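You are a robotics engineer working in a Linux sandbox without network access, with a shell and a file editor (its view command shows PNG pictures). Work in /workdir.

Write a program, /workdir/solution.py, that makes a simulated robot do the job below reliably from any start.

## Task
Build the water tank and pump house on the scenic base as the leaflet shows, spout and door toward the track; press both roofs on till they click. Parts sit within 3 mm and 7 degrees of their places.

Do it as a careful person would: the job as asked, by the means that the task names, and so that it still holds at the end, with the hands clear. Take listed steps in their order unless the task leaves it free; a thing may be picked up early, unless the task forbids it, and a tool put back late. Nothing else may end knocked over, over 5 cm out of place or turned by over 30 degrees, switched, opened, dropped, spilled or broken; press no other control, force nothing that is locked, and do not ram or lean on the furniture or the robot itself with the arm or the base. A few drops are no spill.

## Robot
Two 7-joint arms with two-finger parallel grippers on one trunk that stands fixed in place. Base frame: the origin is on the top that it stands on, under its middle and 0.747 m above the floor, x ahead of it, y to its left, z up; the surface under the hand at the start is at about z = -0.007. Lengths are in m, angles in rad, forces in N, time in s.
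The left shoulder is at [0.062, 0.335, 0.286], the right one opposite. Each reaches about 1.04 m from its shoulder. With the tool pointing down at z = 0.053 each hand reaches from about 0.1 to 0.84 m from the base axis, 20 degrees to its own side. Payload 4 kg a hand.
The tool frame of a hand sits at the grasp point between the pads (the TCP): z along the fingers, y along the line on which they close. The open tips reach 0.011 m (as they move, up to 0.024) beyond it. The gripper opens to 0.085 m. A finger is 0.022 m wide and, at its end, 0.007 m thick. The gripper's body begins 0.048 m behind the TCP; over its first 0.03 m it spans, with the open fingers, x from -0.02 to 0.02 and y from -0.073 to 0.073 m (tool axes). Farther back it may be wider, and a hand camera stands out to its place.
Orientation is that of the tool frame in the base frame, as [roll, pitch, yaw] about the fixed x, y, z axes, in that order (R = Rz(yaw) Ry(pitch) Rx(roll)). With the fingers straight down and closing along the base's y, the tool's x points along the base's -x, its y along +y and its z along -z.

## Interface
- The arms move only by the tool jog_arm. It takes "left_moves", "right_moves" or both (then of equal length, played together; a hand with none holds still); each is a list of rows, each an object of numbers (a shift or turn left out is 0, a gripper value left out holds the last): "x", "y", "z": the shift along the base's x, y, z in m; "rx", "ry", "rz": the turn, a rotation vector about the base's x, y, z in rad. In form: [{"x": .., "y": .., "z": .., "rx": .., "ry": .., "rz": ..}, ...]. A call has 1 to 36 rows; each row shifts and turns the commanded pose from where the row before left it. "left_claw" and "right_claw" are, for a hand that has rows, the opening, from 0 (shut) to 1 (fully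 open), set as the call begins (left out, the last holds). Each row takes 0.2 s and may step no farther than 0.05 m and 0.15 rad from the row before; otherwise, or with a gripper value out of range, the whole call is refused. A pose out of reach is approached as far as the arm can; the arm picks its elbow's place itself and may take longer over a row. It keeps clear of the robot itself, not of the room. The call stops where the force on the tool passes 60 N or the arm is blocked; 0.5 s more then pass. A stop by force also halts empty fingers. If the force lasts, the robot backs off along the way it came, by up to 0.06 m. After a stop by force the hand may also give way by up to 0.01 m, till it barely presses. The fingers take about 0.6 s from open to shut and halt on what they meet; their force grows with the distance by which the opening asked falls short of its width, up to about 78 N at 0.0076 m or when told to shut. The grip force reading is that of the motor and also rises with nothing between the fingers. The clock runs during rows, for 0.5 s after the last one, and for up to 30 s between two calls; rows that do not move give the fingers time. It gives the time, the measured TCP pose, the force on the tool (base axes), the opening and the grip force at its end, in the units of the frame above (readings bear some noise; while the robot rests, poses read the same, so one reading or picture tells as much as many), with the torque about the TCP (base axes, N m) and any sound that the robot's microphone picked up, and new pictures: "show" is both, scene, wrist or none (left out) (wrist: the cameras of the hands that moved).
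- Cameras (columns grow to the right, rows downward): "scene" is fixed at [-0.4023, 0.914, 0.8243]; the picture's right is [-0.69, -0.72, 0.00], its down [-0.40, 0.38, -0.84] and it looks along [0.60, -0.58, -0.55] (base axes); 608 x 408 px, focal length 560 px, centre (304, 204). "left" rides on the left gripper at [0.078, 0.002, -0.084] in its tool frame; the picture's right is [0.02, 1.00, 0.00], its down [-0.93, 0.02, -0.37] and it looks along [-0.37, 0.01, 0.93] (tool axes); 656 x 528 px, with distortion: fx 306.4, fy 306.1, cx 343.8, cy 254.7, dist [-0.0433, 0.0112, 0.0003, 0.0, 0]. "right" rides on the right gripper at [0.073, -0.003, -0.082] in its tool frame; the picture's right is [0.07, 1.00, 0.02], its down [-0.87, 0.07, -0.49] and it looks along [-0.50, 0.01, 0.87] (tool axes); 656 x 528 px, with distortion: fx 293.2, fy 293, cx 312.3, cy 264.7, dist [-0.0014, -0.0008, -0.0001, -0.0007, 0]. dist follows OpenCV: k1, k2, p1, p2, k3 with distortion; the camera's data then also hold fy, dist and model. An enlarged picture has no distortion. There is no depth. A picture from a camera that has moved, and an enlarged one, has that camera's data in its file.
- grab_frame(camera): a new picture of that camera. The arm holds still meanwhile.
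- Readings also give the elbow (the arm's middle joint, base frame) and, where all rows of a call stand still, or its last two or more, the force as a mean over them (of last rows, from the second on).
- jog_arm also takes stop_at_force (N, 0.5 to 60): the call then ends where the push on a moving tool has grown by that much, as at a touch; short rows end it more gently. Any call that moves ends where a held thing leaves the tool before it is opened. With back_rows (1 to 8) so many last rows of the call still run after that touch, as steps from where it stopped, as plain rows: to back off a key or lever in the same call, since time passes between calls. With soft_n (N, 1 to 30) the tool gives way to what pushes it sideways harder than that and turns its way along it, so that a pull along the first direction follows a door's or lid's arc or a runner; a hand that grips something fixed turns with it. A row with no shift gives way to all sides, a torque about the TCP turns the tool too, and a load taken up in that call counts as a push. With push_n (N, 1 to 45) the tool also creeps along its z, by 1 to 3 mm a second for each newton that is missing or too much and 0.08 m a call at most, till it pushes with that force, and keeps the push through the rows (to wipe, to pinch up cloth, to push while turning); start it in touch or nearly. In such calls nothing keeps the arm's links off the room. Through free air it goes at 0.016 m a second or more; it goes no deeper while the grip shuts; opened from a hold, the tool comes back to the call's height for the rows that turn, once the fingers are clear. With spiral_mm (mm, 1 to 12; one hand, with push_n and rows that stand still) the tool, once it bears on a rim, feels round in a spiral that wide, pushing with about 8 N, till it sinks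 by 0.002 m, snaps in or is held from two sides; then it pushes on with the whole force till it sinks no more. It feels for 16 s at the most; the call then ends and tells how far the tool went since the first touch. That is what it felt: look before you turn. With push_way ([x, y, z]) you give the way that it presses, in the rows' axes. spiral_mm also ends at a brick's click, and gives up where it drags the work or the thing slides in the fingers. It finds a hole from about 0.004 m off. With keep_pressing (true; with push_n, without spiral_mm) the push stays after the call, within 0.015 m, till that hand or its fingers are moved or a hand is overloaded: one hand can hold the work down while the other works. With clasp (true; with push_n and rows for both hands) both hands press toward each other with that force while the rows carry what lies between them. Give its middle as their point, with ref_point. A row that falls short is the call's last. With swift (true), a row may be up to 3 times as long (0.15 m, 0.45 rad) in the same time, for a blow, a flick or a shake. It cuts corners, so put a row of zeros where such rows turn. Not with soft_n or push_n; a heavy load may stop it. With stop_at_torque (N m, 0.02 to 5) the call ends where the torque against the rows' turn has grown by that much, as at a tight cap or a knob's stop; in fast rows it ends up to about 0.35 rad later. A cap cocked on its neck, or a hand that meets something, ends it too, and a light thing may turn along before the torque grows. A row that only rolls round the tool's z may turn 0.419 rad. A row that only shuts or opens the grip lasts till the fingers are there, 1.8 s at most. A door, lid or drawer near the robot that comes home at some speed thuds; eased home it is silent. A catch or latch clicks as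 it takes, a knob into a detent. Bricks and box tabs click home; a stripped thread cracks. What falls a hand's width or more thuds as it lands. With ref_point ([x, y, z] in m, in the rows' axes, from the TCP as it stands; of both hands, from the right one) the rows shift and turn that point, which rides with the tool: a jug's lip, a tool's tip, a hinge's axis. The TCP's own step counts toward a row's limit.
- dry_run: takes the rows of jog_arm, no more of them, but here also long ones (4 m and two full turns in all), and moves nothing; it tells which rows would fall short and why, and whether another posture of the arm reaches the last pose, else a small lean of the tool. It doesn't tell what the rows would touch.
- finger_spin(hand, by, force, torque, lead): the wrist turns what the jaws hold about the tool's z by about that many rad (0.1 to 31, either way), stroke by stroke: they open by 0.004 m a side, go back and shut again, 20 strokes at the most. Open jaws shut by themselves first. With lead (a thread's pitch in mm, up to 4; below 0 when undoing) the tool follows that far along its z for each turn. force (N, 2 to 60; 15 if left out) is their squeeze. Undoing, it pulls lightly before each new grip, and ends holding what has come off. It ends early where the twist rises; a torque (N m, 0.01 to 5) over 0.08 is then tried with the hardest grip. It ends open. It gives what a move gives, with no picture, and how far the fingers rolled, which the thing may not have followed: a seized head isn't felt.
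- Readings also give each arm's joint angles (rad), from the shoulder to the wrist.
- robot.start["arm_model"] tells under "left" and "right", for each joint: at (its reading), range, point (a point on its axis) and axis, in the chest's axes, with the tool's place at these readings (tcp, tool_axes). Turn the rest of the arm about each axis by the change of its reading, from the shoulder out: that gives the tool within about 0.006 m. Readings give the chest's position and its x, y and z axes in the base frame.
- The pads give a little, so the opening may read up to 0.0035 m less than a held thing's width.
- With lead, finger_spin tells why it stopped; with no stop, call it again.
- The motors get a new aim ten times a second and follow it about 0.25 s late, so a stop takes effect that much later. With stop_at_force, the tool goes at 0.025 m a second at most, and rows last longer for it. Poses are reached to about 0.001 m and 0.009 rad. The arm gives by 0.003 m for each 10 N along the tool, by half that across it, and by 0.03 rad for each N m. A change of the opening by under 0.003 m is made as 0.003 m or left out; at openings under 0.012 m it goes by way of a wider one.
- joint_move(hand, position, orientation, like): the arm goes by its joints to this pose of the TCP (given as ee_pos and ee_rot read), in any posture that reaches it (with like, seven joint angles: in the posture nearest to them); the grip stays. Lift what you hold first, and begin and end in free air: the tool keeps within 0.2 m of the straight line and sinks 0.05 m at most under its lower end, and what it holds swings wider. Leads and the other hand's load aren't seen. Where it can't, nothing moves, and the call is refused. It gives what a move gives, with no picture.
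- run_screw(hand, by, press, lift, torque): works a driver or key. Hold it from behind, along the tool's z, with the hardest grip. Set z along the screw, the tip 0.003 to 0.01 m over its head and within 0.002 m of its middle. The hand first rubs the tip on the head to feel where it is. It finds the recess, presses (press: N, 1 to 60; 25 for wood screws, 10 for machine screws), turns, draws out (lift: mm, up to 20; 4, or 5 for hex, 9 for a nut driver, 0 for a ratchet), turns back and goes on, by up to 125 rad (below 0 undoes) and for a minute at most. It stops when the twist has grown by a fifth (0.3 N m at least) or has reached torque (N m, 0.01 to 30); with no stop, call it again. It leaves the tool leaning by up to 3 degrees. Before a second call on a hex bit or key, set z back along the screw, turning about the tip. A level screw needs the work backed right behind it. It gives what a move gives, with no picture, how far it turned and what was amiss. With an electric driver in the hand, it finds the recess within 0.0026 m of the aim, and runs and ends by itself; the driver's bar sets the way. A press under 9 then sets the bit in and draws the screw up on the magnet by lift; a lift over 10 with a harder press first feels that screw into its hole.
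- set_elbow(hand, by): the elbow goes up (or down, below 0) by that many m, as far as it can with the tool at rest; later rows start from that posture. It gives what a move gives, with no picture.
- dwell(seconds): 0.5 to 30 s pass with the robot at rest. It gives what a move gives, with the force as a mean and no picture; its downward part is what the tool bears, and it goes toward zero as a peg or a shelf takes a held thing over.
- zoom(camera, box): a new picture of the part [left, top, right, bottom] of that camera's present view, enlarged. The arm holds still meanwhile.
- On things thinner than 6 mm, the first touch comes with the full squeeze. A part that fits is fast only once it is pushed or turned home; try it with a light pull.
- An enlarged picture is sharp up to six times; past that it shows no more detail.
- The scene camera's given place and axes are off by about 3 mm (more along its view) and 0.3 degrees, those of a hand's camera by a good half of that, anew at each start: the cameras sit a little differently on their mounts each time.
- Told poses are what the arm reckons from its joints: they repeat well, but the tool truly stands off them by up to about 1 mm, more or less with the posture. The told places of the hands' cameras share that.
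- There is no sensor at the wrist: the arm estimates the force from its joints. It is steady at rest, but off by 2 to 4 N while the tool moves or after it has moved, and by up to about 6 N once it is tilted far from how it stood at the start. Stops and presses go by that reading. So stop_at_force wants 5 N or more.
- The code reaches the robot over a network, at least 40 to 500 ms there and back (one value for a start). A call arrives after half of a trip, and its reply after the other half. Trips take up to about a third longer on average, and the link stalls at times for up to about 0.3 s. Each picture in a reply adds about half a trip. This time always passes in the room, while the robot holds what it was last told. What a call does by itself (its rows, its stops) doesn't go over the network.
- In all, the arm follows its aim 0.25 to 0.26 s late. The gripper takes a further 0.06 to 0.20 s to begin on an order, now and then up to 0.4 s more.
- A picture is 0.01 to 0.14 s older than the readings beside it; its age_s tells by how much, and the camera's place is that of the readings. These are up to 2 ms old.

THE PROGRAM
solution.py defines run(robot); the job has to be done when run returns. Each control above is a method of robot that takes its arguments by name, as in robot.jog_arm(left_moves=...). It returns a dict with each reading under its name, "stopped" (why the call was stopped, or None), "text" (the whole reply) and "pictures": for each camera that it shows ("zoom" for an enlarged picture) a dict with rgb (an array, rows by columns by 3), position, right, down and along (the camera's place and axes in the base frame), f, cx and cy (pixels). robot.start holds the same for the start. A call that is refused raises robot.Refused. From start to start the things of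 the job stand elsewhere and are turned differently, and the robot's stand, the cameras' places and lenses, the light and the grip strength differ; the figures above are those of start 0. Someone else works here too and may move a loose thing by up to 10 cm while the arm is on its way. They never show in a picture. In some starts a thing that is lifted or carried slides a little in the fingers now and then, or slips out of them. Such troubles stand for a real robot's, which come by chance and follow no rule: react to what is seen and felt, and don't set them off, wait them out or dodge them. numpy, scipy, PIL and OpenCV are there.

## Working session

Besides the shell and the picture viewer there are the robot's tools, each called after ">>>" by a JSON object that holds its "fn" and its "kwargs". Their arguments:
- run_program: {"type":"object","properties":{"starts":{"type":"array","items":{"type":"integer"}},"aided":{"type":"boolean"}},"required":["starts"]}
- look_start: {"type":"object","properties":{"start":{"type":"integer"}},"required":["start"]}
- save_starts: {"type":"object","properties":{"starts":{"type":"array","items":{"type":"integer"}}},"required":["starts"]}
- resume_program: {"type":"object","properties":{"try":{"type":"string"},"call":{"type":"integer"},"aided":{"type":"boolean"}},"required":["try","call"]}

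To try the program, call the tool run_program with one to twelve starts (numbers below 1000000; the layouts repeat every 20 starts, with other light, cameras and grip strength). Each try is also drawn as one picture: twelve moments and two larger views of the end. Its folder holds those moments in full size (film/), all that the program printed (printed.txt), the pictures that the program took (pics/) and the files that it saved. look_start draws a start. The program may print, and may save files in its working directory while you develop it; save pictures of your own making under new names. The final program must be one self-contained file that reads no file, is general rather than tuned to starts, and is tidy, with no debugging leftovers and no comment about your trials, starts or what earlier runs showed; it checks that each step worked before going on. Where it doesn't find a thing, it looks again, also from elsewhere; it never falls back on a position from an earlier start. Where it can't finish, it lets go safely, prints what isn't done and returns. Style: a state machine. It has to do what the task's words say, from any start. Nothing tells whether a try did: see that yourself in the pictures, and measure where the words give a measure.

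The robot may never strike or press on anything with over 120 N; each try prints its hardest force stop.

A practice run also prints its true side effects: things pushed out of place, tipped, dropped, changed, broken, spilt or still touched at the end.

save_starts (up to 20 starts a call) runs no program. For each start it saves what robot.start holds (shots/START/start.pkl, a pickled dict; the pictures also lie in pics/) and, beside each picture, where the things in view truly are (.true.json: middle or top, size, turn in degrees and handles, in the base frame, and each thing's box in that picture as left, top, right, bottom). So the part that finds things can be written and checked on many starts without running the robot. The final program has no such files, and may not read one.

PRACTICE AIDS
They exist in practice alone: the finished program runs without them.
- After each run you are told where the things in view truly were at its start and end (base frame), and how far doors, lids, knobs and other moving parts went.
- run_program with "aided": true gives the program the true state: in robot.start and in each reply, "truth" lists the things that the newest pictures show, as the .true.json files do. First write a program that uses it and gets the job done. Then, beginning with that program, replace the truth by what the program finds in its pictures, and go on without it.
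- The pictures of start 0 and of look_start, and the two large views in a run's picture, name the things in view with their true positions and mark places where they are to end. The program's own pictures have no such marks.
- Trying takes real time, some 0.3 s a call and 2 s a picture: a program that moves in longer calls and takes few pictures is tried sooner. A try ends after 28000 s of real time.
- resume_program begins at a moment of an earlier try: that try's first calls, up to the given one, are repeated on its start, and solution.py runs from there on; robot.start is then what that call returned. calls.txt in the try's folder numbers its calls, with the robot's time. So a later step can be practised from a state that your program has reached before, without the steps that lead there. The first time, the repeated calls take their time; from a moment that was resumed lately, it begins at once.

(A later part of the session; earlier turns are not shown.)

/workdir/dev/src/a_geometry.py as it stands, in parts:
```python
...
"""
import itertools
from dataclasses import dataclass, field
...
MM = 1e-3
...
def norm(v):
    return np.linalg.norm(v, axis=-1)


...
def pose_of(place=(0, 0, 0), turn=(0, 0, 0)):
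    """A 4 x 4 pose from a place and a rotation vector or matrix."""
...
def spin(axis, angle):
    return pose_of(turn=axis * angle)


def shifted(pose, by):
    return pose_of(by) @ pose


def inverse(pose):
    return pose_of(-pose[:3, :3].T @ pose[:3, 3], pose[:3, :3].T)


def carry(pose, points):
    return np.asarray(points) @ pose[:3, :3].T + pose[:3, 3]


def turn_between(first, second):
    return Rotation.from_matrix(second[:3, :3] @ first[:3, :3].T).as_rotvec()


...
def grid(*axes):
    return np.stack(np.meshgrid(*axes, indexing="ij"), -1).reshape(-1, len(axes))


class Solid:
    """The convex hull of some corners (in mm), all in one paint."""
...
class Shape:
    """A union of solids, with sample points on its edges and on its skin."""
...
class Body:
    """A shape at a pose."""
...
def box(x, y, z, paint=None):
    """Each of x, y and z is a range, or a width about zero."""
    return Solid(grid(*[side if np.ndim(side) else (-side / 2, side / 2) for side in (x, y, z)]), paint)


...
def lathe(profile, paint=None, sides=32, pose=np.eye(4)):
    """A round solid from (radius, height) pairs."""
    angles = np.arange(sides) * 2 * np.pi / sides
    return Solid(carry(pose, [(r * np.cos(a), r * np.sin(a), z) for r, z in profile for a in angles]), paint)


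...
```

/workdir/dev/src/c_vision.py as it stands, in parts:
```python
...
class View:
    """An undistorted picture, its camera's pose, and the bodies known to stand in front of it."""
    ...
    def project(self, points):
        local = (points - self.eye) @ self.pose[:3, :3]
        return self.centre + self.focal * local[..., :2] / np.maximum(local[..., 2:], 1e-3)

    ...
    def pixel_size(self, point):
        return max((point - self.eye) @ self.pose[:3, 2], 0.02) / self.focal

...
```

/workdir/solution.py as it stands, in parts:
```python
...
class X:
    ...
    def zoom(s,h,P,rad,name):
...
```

View /workdir/pics/m.png

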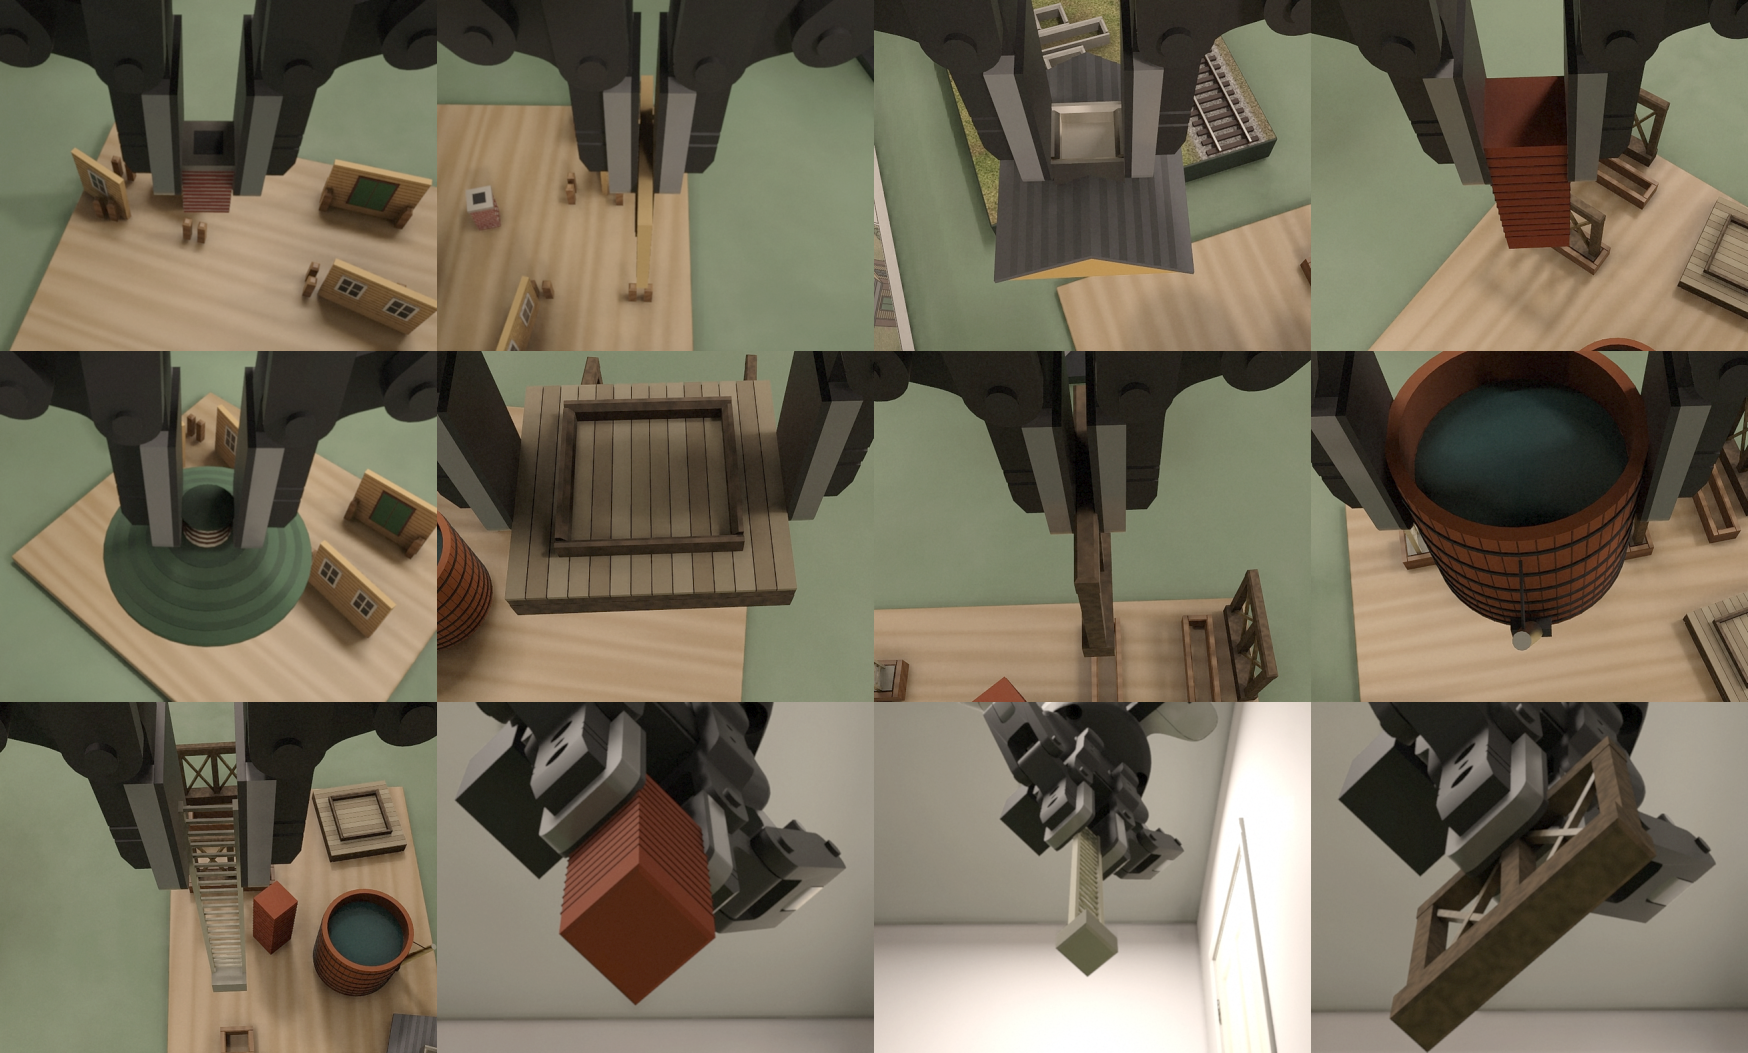

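```bash
cd /workdir/dev && cat > src/d_arm.py <<'E'
from src.c_vision import *  # DEV


# ---------------------------------------------------------------------------------------------
# An arm with its hand and camera
# ---------------------------------------------------------------------------------------------

DOWN = pose_of(turn=np.diag([-1.0, 1.0, -1.0]))
SHOULDER = np.array([0.06, 0.33, 0.2858])
UPPER_ARM, FOREARM, HAND = 0.4208, 0.3144, 0.3095
FULL_OPENING = 85 * MM


def fingertip(opening):
    """How far the tips reach beyond the tool's point; the fingers swing on a parallel linkage."""
    return np.sqrt(0.05715 ** 2 - (opening / 2 - 0.0049) ** 2) - 0.0322


@functools.cache
def hand_shape(opening_mm):
    tip, face = fingertip(opening_mm * MM) / MM, opening_mm / 2
    solids = [lathe([(20, -48), (40, -95), (47, -150), (47, -360)], sides=12),
              box(40, 76, (-95, -48)), box((-58, -30), 40, (-120, -80)),
              box((30, 100), 40, (-125, -90)), box((0, 80), 92, (-178, -143))]
    for side in (-1, 1):
        pad = [(x, face + y, tip - z) for x, z in ((7, 0), (11, 4), (11, 38)) for y in (0, 7)]
        back = [(7.5, face + y, tip - z) for y, z in ((6, 4), (10, 5), (13.5, 13), (14, 38), (6, 38))]
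        links = [(13.5, face + 1, tip - 37), (13.5, face + 30, tip - 35), (19.5, face + 4, tip - 44),
                 (19.5, face + 16, tip - 38), (19.5, 8, -62), (15, 62 + face / 4, -55), (15, 62, -95)]
        solids += [Solid([(i * x, side * y, z) for x, y, z in corners for i in (-1, 1)])
                   for corners in (pad, back, links)]
    return Shape(solids + [box((58, 100), 42, (-95, -79))], edge_step=8 * MM, skin_step=20 * MM)


def hand_at(pose, opening):
    return Body(hand_shape(round(opening / MM)), pose)


class Blocked(Exception):
    """An arm did not get where it was sent."""


class Arm:
    def __init__(self, robot, name):
        self.robot, self.name = robot, name
        self.side = 1 if name == "left" else -1
        self.shoulder = SHOULDER * [1, self.side, 1]
        self.reply = robot.grab_frame(camera=name)
        self.lens = self.reply["pictures"][name]
        self.mount = inverse(self.pose) @ self.camera_pose(self.lens)
        self.mount_error = np.zeros(3)
        self.mount_error = np.zeros(3)  # DEV

    @property
    def pose(self):
        turn = Rotation.from_euler("xyz", self.reply[self.name + "_ee_rot"]).as_matrix()
        return pose_of(self.reply[self.name + "_ee_pos"], turn)

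    @property
    def opening(self):
        return self.reply[self.name + "_width"]

    @property
    def force(self):
        return np.array(self.reply[self.name + "_force"])

    @property
    def joints(self):
        return np.array(self.reply[self.name + "_joint angles"])

    @property
    def hand(self):
        return hand_at(self.pose, self.opening)

    def signed(self, joints):
        return np.multiply(joints, [-self.side, 1, self.side, 1, self.side, 1, self.side])

    def posture(self, pose):
        """Joint angles for a tool pose with the elbow up, or None if it is too near a joint's limit."""
        wrist = carry(pose, -HAND * Z) - self.shoulder
        if not 0.255 < norm(wrist) < 0.715 or wrist[0] < 0:
            return None
        elbow = np.arccos((wrist @ wrist - UPPER_ARM ** 2 - FOREARM ** 2) / (2 * UPPER_ARM * FOREARM))
        heading = np.arctan2(wrist[1], wrist[0])
        lean = (np.arctan2(norm(wrist[:2]), wrist[2])
                - np.arctan2(FOREARM * np.sin(elbow), UPPER_ARM + FOREARM * np.cos(elbow)))
        rest = spin(Y, -lean - elbow) @ spin(Z, -heading) @ pose @ spin(Z, np.pi)
        roll, bend = np.arctan2(rest[1, 2], rest[0, 2]), np.arccos(np.clip(rest[2, 2], -1, 1))
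        if abs(roll) > 2.0:
            roll, bend = roll - np.sign(roll) * np.pi, -bend
        rest = spin(Y, -bend) @ spin(Z, -roll) @ rest
        twist = np.arctan2(rest[1, 0], rest[0, 0])
        if abs(bend) > 1.95 or abs(twist) > 2.85:
            return None
        return self.signed([heading, lean, 0, elbow, roll, bend, twist])

    def pose_at(self, joints):
        pose = pose_of(self.shoulder)
        lengths = (0, UPPER_ARM, 0, FOREARM, 0, HAND, 0)
        for angle, axis, length in zip(self.signed(joints), itertools.cycle((Z, Y)), lengths):
            pose = pose @ spin(axis, angle) @ pose_of(length * Z)
        return pose @ spin(Z, np.pi)

    def swing_to(self, pose):
        joints = self.posture(pose)
        if joints is None:
            raise Blocked("the pose is out of reach")
        angles = Rotation.from_matrix(pose[:3, :3]).as_euler("xyz")
        try:
            self.reply = self.robot.joint_move(hand=self.name, position=pose[:3, 3].tolist(),
                                               orientation=angles.tolist(), like=joints.tolist())
        except self.robot.Refused as refusal:
            raise Blocked(str(refusal)) from refusal
        if norm(self.pose[:3, 3] - pose[:3, 3]) > 10 * MM:
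            raise Blocked(self.reply["stopped"] or "the arm fell short")

    def jog(self, steps, **options):
        rows = [dict(zip(("x", "y", "z", "rx", "ry", "rz"), map(float, step))) for step in steps]
        self.reply = self.robot.jog_arm(**{self.name + "_moves": rows}, **options)
        return not self.reply["stopped"]

    def line_to(self, pose, pace=25 * MM, **options):
        """Goes straight to a pose, by `pace` a row.  Tells whether nothing stopped the arm."""
        way = np.r_[pose[:3, 3] - self.pose[:3, 3], turn_between(self.pose, pose)]
        count = int(np.clip(np.ceil(max(norm(way[:3]) / pace, norm(way[3:]) / 0.12)), 1, 36))
        return self.jog([way / count] * count, **options)

    def open_to(self, opening):
        self.jog([np.zeros(6)], **{self.name + "_claw": float(np.clip(opening / FULL_OPENING, 0, 1))})

    def rest(self):
        self.reply = self.robot.dwell(seconds=0.5)

    @staticmethod
    def camera_pose(picture):
        axes = np.column_stack([picture["right"], picture["down"], picture["along"]])
        return pose_of(picture["position"], Rotation.from_matrix(axes).as_matrix())

    def viewpoint(self, target, bearing, elevation, distance, aside=0.25):
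        """The tool pose from which the target shows `aside` rad off the camera's axis, clear of the fingers."""
        sight = self.mount[:3, :3] @ [0, -np.sin(aside), np.cos(aside)]
        tilt = np.arctan2(sight[2], -sight[0]) - elevation
        turn = spin(Z, bearing + np.pi) @ spin(Y, -tilt) @ DOWN
        return shifted(turn, target - carry(turn, self.mount[:3, 3] + distance * sight))

    def look(self, points, margin=10 * MM):
        """An enlarged picture of the points, or None if they are out of the camera's sight."""
        lens = self.lens
        whole = View(lens["rgb"], self.pose @ self.mount, lens["f"], np.array([lens["cx"], lens["cy"]]))
        size, pixels = np.array(whole.rgb.shape[1::-1]), whole.project(points)
        rim = margin / whole.pixel_size(points.mean(0))
        low, high = np.clip(pixels.min(0) - rim, 0, size), np.clip(pixels.max(0) + rim, 0, size)
        if (high - low).min() < 12:
            return None
        half = size * np.clip(((high - low) / size).max(), 1 / 6, 1) / 2
        middle = np.clip((low + high) / 2, half, size - half)
        window = np.round(np.r_[middle - half, middle + half]).astype(int).tolist()
        self.reply = self.robot.zoom(camera=self.name, box=window)
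        picture = self.reply["pictures"]["zoom"]
        pose = shifted(self.camera_pose(picture), self.pose[:3, :3] @ self.mount_error)
        return View(picture["rgb"], pose, picture["f"], np.array([picture["cx"], picture["cy"]]) - 0.5)
E
sed -i 's/^import itertools$/import functools\nimport itertools/' src/a_geometry.py
cat > build.py <<'E'
"""build.py [final] [extra files]: concatenate src to ../solution.py. '# DEV' lines are always dropped, '# LOG' lines are dropped in final."""
import sys,glob,re
args=sys.argv[1:]; final='final' in args
files=[a for a in args if a.endswith('.py')] or sorted(glob.glob('src/[a-y]_*.py'))+([] if final else ['src/z_debug.py'])
out=''
for f in files:
    t=''.join(l for l in open(f) if not l.rstrip().endswith('# DEV') and not(final and l.rstrip().endswith('# LOG')))
    out+=t.strip('\n')+'\n\n\n'
open('../solution.py','w').write(out.rstrip()+'\n'); compile(out,'s','exec'); print(out.count('\n'),'lines')
E
cat > x1.py <<'E'
import pickle
np.set_printoptions(precision=2,suppress=True,linewidth=200)
def run(robot):
    D={'truth':robot.start['truth']}
    arms=[Arm(robot,'left'),Arm(robot,'right')]
    def keep(a,name,v):
        if v is None: print('none',name); return
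        D[name]=dict(rgb=v.rgb,pose=v.pose,focal=v.focal,centre=v.centre,tool=a.pose,opening=a.opening,mount=a.mount)
    def go(a,p):
        try: a.swing_to(p); a.rest(); return True
        except Blocked as e: print('blocked',a.name,p[:3,3],e); return False
    def park(a): go(a,shifted(spin(Z,a.side*np.pi/2)@DOWN,[0.38,0.42*a.side,0.32]))
    def sq(c,h): return c+grid([-h,h],[-h,h],[0.01])
    park(arms[1])
    for a in arms:
        s=a.side;n=a.name[0]
        c=np.array([0.33,0.30*s,0])
        for k,(b,e) in enumerate(((-s*1.6,1.05),(-s*0.05,1.05))):
            if go(a,a.viewpoint(c,b,e,0.42)):
                for j,o in enumerate(grid([-.095,.095],[-.1,.1],[0])): keep(a,f'{n}side{k}_{j}',a.look(sq(c+o,.11)))
        c=np.array([0.34,0,0])
        for k,(b,e,d) in enumerate(((s*1.3,1.1,.4),(s*2.4,1.25,.36))):
            if go(a,a.viewpoint(c,b,e,d)):
                for j,o in enumerate(grid([0],[-.09,.09],[0])): keep(a,f'{n}base{k}_{j}',a.look(sq(c+o,.11)))
                keep(a,f'{n}wide{k}',a.look(sq(c,.4)))
        B=np.array([t for t in D['truth'] if t['name']=='scenic base'][0]['centre'])
        for k,yaw in enumerate((0.3,1.3,2.4,3.44)):
            if go(a,shifted(spin(Z,s*yaw)@DOWN,[B[0],B[1],0.17])):
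                keep(a,f'{n}spin{k}',a.look(B*[1,1,0]+grid([-.03,.06],[-.1,.1],[0.02])))
        park(a)
        for k,w in enumerate((0.06,0.03,0.012)):
            a.open_to(w); a.rest()
            keep(a,f'{n}pads{k}',a.look(carry(a.pose,grid([-.011,.011],[-w/2-.007,w/2+.007],[-.015,.024])),.004))
        a.open_to(.085)
        p=shifted(spin(Z,s*1.2)@DOWN,[0.36,0.06*s,0.2]); go(a,p); p=shifted(p,[0,0,-.09])
        def err(p): return np.r_[a.pose[:3,3]-p[:3,3],turn_between(p,a.pose)]*1e3
        for d in ([0,0,0],[0,0,0],[0,0,0],[0,0,0],[.0006,0,0],[0,0,0],[0,-.001,0],[0,0,0],[0,0,-.005],[0,0,0],[0,0,-.02]):
            p=shifted(p,d); a.line_to(p,pace=.025 if d[2]==0 else .002); e=err(p); a.rest(); print(n,d,e,err(p)[:3],a.force,a.joints[2])
        print(a.reply['text'][-300:] if s<0 else '')
        a.line_to(shifted(p,[0,0,.1])); park(a)
    pickle.dump(D,open('data.pkl','wb'))
E
python build.py src/a_geometry.py src/c_vision.py src/d_arm.py x1.py; python - <<'E'
import pickle
z=open('/workdir/runs/005_start6/calls.txt').read().split('\n')
print([l[:200] for l in z if 'zoom' in l][:1])
E
```

```text
594 lines
['6 20.6 s zoom']
```

>>> {"fn": "run_program", "kwargs": {"starts": [34,22], "aided": true}}

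```text
start 34: the program crashed; ended at 0 s after 1 calls; force stops 0; side effects: none; picture: runs/006_start34/film.png
truly, at the start (base frame, m): scenic base middle [0.37, 0.01, 0.017], turned -102.0 degrees; red pipe casing middle [0.279, 0.317, -0.001], turned 89.0 degrees; timber frame middle [0.38, 0.399, 0.02], turned 78.0 degrees; timber frame middle [0.37, 0.353, 0.02], turned 78.0 degrees; tank platform middle [0.49, 0.4, 0.0], turned 27.0 degrees; water tank middle [0.445, 0.214, 0.018], turned 62.0 degrees; white model ladder middle [0.347, 0.246, 0.043], turned -102.0 degrees; door wall middle [0.27, -0.231, 0.013], turned 126.0 degrees; two-window wall middle [0.223, -0.217, 0.013], turned 84.0 degrees; end wall middle [0.213, -0.269, 0.013], turned 116.0 degrees; end wall middle [0.193, -0.315, 0.013], turned 135.0 degrees; brick chimney middle [0.228, -0.162, 0.007], turned -93.0 degrees; round green roof middle [0.434, 0.313, 0.01], turned -151.0 degrees; grey gabled roof middle [0.367, -0.276, 0.003], turned 166.0 degrees; water stop leaflet middle [0.601, 0.029, 0.123], turned -104.0 degrees; water tank parts board middle [0.404, 0.309, -0.003], turned -102.0 degrees
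truly, at the end (base frame, m): scenic base middle [0.37, 0.01, 0.017], turned -102.0 degrees; red pipe casing middle [0.279, 0.317, -0.001], turned 89.0 degrees; timber frame middle [0.38, 0.399, 0.02], turned 78.0 degrees; timber frame middle [0.37, 0.353, 0.02], turned 78.0 degrees; tank platform middle [0.49, 0.4, 0.0], turned 27.0 degrees; water tank middle [0.445, 0.214, 0.018], turned 62.0 degrees; white model ladder middle [0.347, 0.246, 0.043], turned -102.0 degrees; door wall middle [0.27, -0.231, 0.013], turned 126.0 degrees; two-window wall middle [0.223, -0.217, 0.013], turned 84.0 degrees; end wall middle [0.213, -0.269, 0.013], turned 116.0 degrees; end wall middle [0.193, -0.315, 0.013], turned 135.0 degrees; brick chimney middle [0.228, -0.162, 0.007], turned -93.0 degrees; round green roof middle [0.434, 0.313, 0.01], turned -151.0 degrees; grey gabled roof middle [0.367, -0.276, 0.003], turned 166.0 degrees; water stop leaflet middle [0.601, 0.029, 0.123], turned -104.0 degrees; water tank parts board middle [0.404, 0.309, -0.003], turned -102.0 degrees
Traceback (most recent call last):
  File "solution.py", line 556, in run
    arms=[Arm(robot,'left'),Arm(robot,'right')]
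          ~~~^^^^^^^^^^^^^^
  File "solution.py", line 439, in __init__
    self.mount = inverse(self.pose) @ self.camera_pose(self.lens)
                         ^^^^^^^^^
  File "solution.py", line 444, in pose
    turn = Rotation.from_euler("xyz", self.reply[self.name + "_ee_rot"]).as_matrix()
                                      ~~~~~~~~~~^^^^^^^^^^^^^^^^^^^^^^^
KeyError: 'left_ee_rot'

start 22: the program crashed; ended at 0 s after 1 calls; force stops 0; side effects: none; picture: runs/006_start22/film.png
truly, at the start (base frame, m): scenic base middle [0.36, 0.05, 0.028], turned -79.0 degrees; red pipe casing middle [0.166, 0.337, 0.026], turned 68.0 degrees; timber frame middle [0.214, 0.398, 0.032], turned 118.0 degrees; timber frame middle [0.221, 0.369, 0.032], turned 101.0 degrees; tank platform middle [0.305, 0.465, 0.012], turned 83.0 degrees; water tank middle [0.342, 0.35, 0.03], turned 180.0 degrees; white model ladder middle [0.243, 0.252, 0.057], turned -79.0 degrees; door wall middle [0.372, -0.154, 0.024], turned 40.0 degrees; two-window wall middle [0.334, -0.179, 0.024], turned -73.0 degrees; end wall middle [0.368, -0.262, 0.024], turned -59.0 degrees; end wall middle [0.364, -0.302, 0.024], turned -87.0 degrees; brick chimney middle [0.426, -0.304, 0.017], turned -25.0 degrees; round green roof middle [0.436, -0.163, 0.021], turned 5.0 degrees; grey gabled roof middle [0.335, 0.235, 0.019], turned -83.0 degrees; water stop leaflet middle [0.572, 0.139, 0.132], turned -80.0 degrees; pump house parts board middle [0.388, -0.216, 0.011], turned -82.0 degrees
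truly, at the end (base frame, m): scenic base middle [0.36, 0.05, 0.028], turned -79.0 degrees; red pipe casing middle [0.166, 0.337, 0.026], turned 68.0 degrees; timber frame middle [0.214, 0.398, 0.032], turned 118.0 degrees; timber frame middle [0.221, 0.369, 0.032], turned 101.0 degrees; tank platform middle [0.305, 0.465, 0.012], turned 83.0 degrees; water tank middle [0.342, 0.35, 0.03], turned 180.0 degrees; white model ladder middle [0.243, 0.252, 0.057], turned -79.0 degrees; door wall middle [0.372, -0.154, 0.024], turned 40.0 degrees; two-window wall middle [0.334, -0.179, 0.024], turned -73.0 degrees; end wall middle [0.368, -0.262, 0.024], turned -59.0 degrees; end wall middle [0.364, -0.302, 0.024], turned -87.0 degrees; brick chimney middle [0.426, -0.304, 0.017], turned -25.0 degrees; round green roof middle [0.436, -0.163, 0.021], turned 5.0 degrees; grey gabled roof middle [0.335, 0.235, 0.019], turned -83.0 degrees; water stop leaflet middle [0.572, 0.139, 0.132], turned -80.0 degrees; pump house parts board middle [0.388, -0.216, 0.011], turned -82.0 degrees
Traceback (most recent call last):
  File "solution.py", line 556, in run
    arms=[Arm(robot,'left'),Arm(robot,'right')]
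          ~~~^^^^^^^^^^^^^^
  File "solution.py", line 439, in __init__
    self.mount = inverse(self.pose) @ self.camera_pose(self.lens)
                         ^^^^^^^^^
  File "solution.py", line 444, in pose
    turn = Rotation.from_euler("xyz", self.reply[self.name + "_ee_rot"]).as_matrix()
                                      ~~~~~~~~~~^^^^^^^^^^^^^^^^^^^^^^^
KeyError: 'left_ee_rot'
```

```bash
cd /workdir/dev && python - <<'E'
s=open('src/d_arm.py').read()
s=s.replace('''        self.reply = robot.grab_frame(camera=name)
        self.lens = self.reply["pictures"][name]
''','''        self.rest()
        self.lens = robot.grab_frame(camera=name)["pictures"][name]
''').replace('''        self.mount_error = np.zeros(3)  # DEV
''','').replace('''        self.reply = self.robot.zoom(camera=self.name, box=window)
        picture = self.reply["pictures"]["zoom"]
''','''        picture = self.robot.zoom(camera=self.name, box=window)["pictures"]["zoom"]
''')
open('src/d_arm.py','w').write(s)
E
python build.py src/a_geometry.py src/c_vision.py src/d_arm.py x1.py
cat > mock0.py <<'E'
import sys,pickle,json,runpy,numpy as np
from scipy.spatial.transform import Rotation as Ro
class R:
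    class Refused(Exception):pass
    def __init__(s):
        s.start=pickle.load(open('../shots/0/start.pkl','rb')); s.start['truth']=json.load(open('../shots/0/pics/000_scene.true.json'))['things']; s.s=dict(s.start)
    def dwell(s,seconds): return dict(s.s)
    def grab_frame(s,camera): return {'pictures':s.start['pictures']}
    def zoom(s,camera,box): print(box,end=' ');return {'pictures':{'zoom':s.start['pictures'][camera]}}
    def joint_move(s,hand,position,orientation,like): s.s[hand+'_ee_pos']=position;s.s[hand+'_ee_rot']=orientation;s.s[hand+'_joint angles']=like;print('\n',hand,np.round(position,2),np.round(like,2));return dict(s.s)
    def jog_arm(s,**k): return dict(s.s)
import os;m=runpy.run_path('../solution.py');r=R();m['run'](r);os.remove('data.pkl')
a=m['Arm'](R(),'left');print(a.pose_at(a.joints)-a.pose);a=m['Arm'](r,'right');print(a.pose_at(a.joints)-a.pose)
E
python mock0.py | grep -v '^[lr] ' | cut -c1-120 | grep -E 'left|right|block|none|Error|\[ *-?0\.'
```

```text
593 lines
 right [ 0.38 -0.42  0.32] [-0.27  0.07 -0.    1.75 -0.    1.33  1.84]
 left [0.33 0.19 0.31] [0.76 0.17 0.   1.73 0.29 1.52 0.79]
 left [0.44 0.3  0.31] [ 0.07  0.46  0.    1.31 -0.01  1.76 -0.02]
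 left [0.36 0.08 0.3 ] [ 0.44  0.15  0.    1.77 -0.36  1.18 -1.6 ]
[244, 136, 453, 304] [158, 0, 445, 231] [0, 0, 656, 528] blocked left [0.32 0.01 0.27] the pose is out of reach
 left [0.37 0.01 0.17] [0.8  0.46 0.   1.73 0.   0.95 2.04]
 left [0.37 0.01 0.17] [0.8  0.46 0.   1.73 0.   0.95 1.04]
 left [0.37 0.01 0.17] [ 0.8   0.46  0.    1.73  0.    0.95 -0.06]
 left [0.37 0.01 0.17] [ 0.8   0.46  0.    1.73  0.    0.95 -1.1 ]
 left [0.38 0.42 0.32] [-0.27  0.07  0.    1.75  0.    1.33  1.84]
 left [0.36 0.06 0.2 ] [0.73 0.34 0.   1.81 0.   0.99 1.21]
 left [0.38 0.42 0.32] [-0.27  0.07  0.    1.75  0.    1.33  1.84]
 right [ 0.33 -0.18  0.3 ] [ 0.7   0.13 -0.    1.77  0.2   1.41  0.85]
 right [ 0.45 -0.3   0.3 ] [ 0.08  0.39 -0.    1.41 -0.01  1.59 -0.03]
 right [ 0.36 -0.09  0.29] [ 0.51  0.16 -0.    1.75 -0.21  1.18 -1.74]
[210, 0, 507, 239] [196, 143, 409, 315] [0, 0, 656, 528] blocked right [ 0.31 -0.02  0.26] the pose is out of reach
 right [0.37 0.01 0.17] [ 0.84  0.49 -0.    1.67 -0.    0.97  2.  ]
 right [0.37 0.01 0.17] [ 0.84  0.49 -0.    1.67 -0.    0.97  1.  ]
 right [0.37 0.01 0.17] [ 0.84  0.49 -0.    1.67 -0.    0.97 -0.1 ]
 right [0.37 0.01 0.17] [ 0.84  0.49 -0.    1.67 -0.    0.97 -1.14]
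 right [ 0.38 -0.42  0.32] [-0.27  0.07 -0.    1.75 -0.    1.33  1.84]
 right [ 0.36 -0.06  0.2 ] [ 0.73  0.34 -0.    1.81 -0.    0.99  1.21]
right_moment: [0.0, 0.0, 0.0]
right_width: 0.0852
right_grasp_force: 0.1
right_joint angles: [0.641, 0.279, -0.133, 1.433, 0.037, 1.431, 2.37]
right_elbow: [0.1558, -0.265, 0.69]
chest position: [0.0001, -0.0, 0.2859]
chest axes: [[1.0, 0.0002, 0.0], [-0.0002, 1.0, 0.0], [0.0, 0.0, 1.0]]
 right [ 0.38 -0.42  0.32] [-0.27  0.07 -0.    1.75 -0.    1.33  1.84]
[[ 0.   -0.    0.   -0.01]
 [-0.   -0.    0.   -0.  ]
 [-0.    0.    0.    0.01]
 [ 0.    0.    0.    0.  ]]
[[-0.  0.  0.  0.]
 [-0.  0.  0.  0.]
 [ 0.  0.  0. -0.]
 [ 0.  0.  0.  0.]]
```

```bash
cd /workdir/dev && sed -i 's/((s\*1.3,1.1,.4),(s\*2.4,1.25,.36))/((s*1.7,1.05,.4),(-s*0.1,1.15,.38))/' x1.py && python build.py src/a_geometry.py src/c_vision.py src/d_arm.py x1.py && python mock0.py | grep -E 'block|none'
```

```text
593 lines
```

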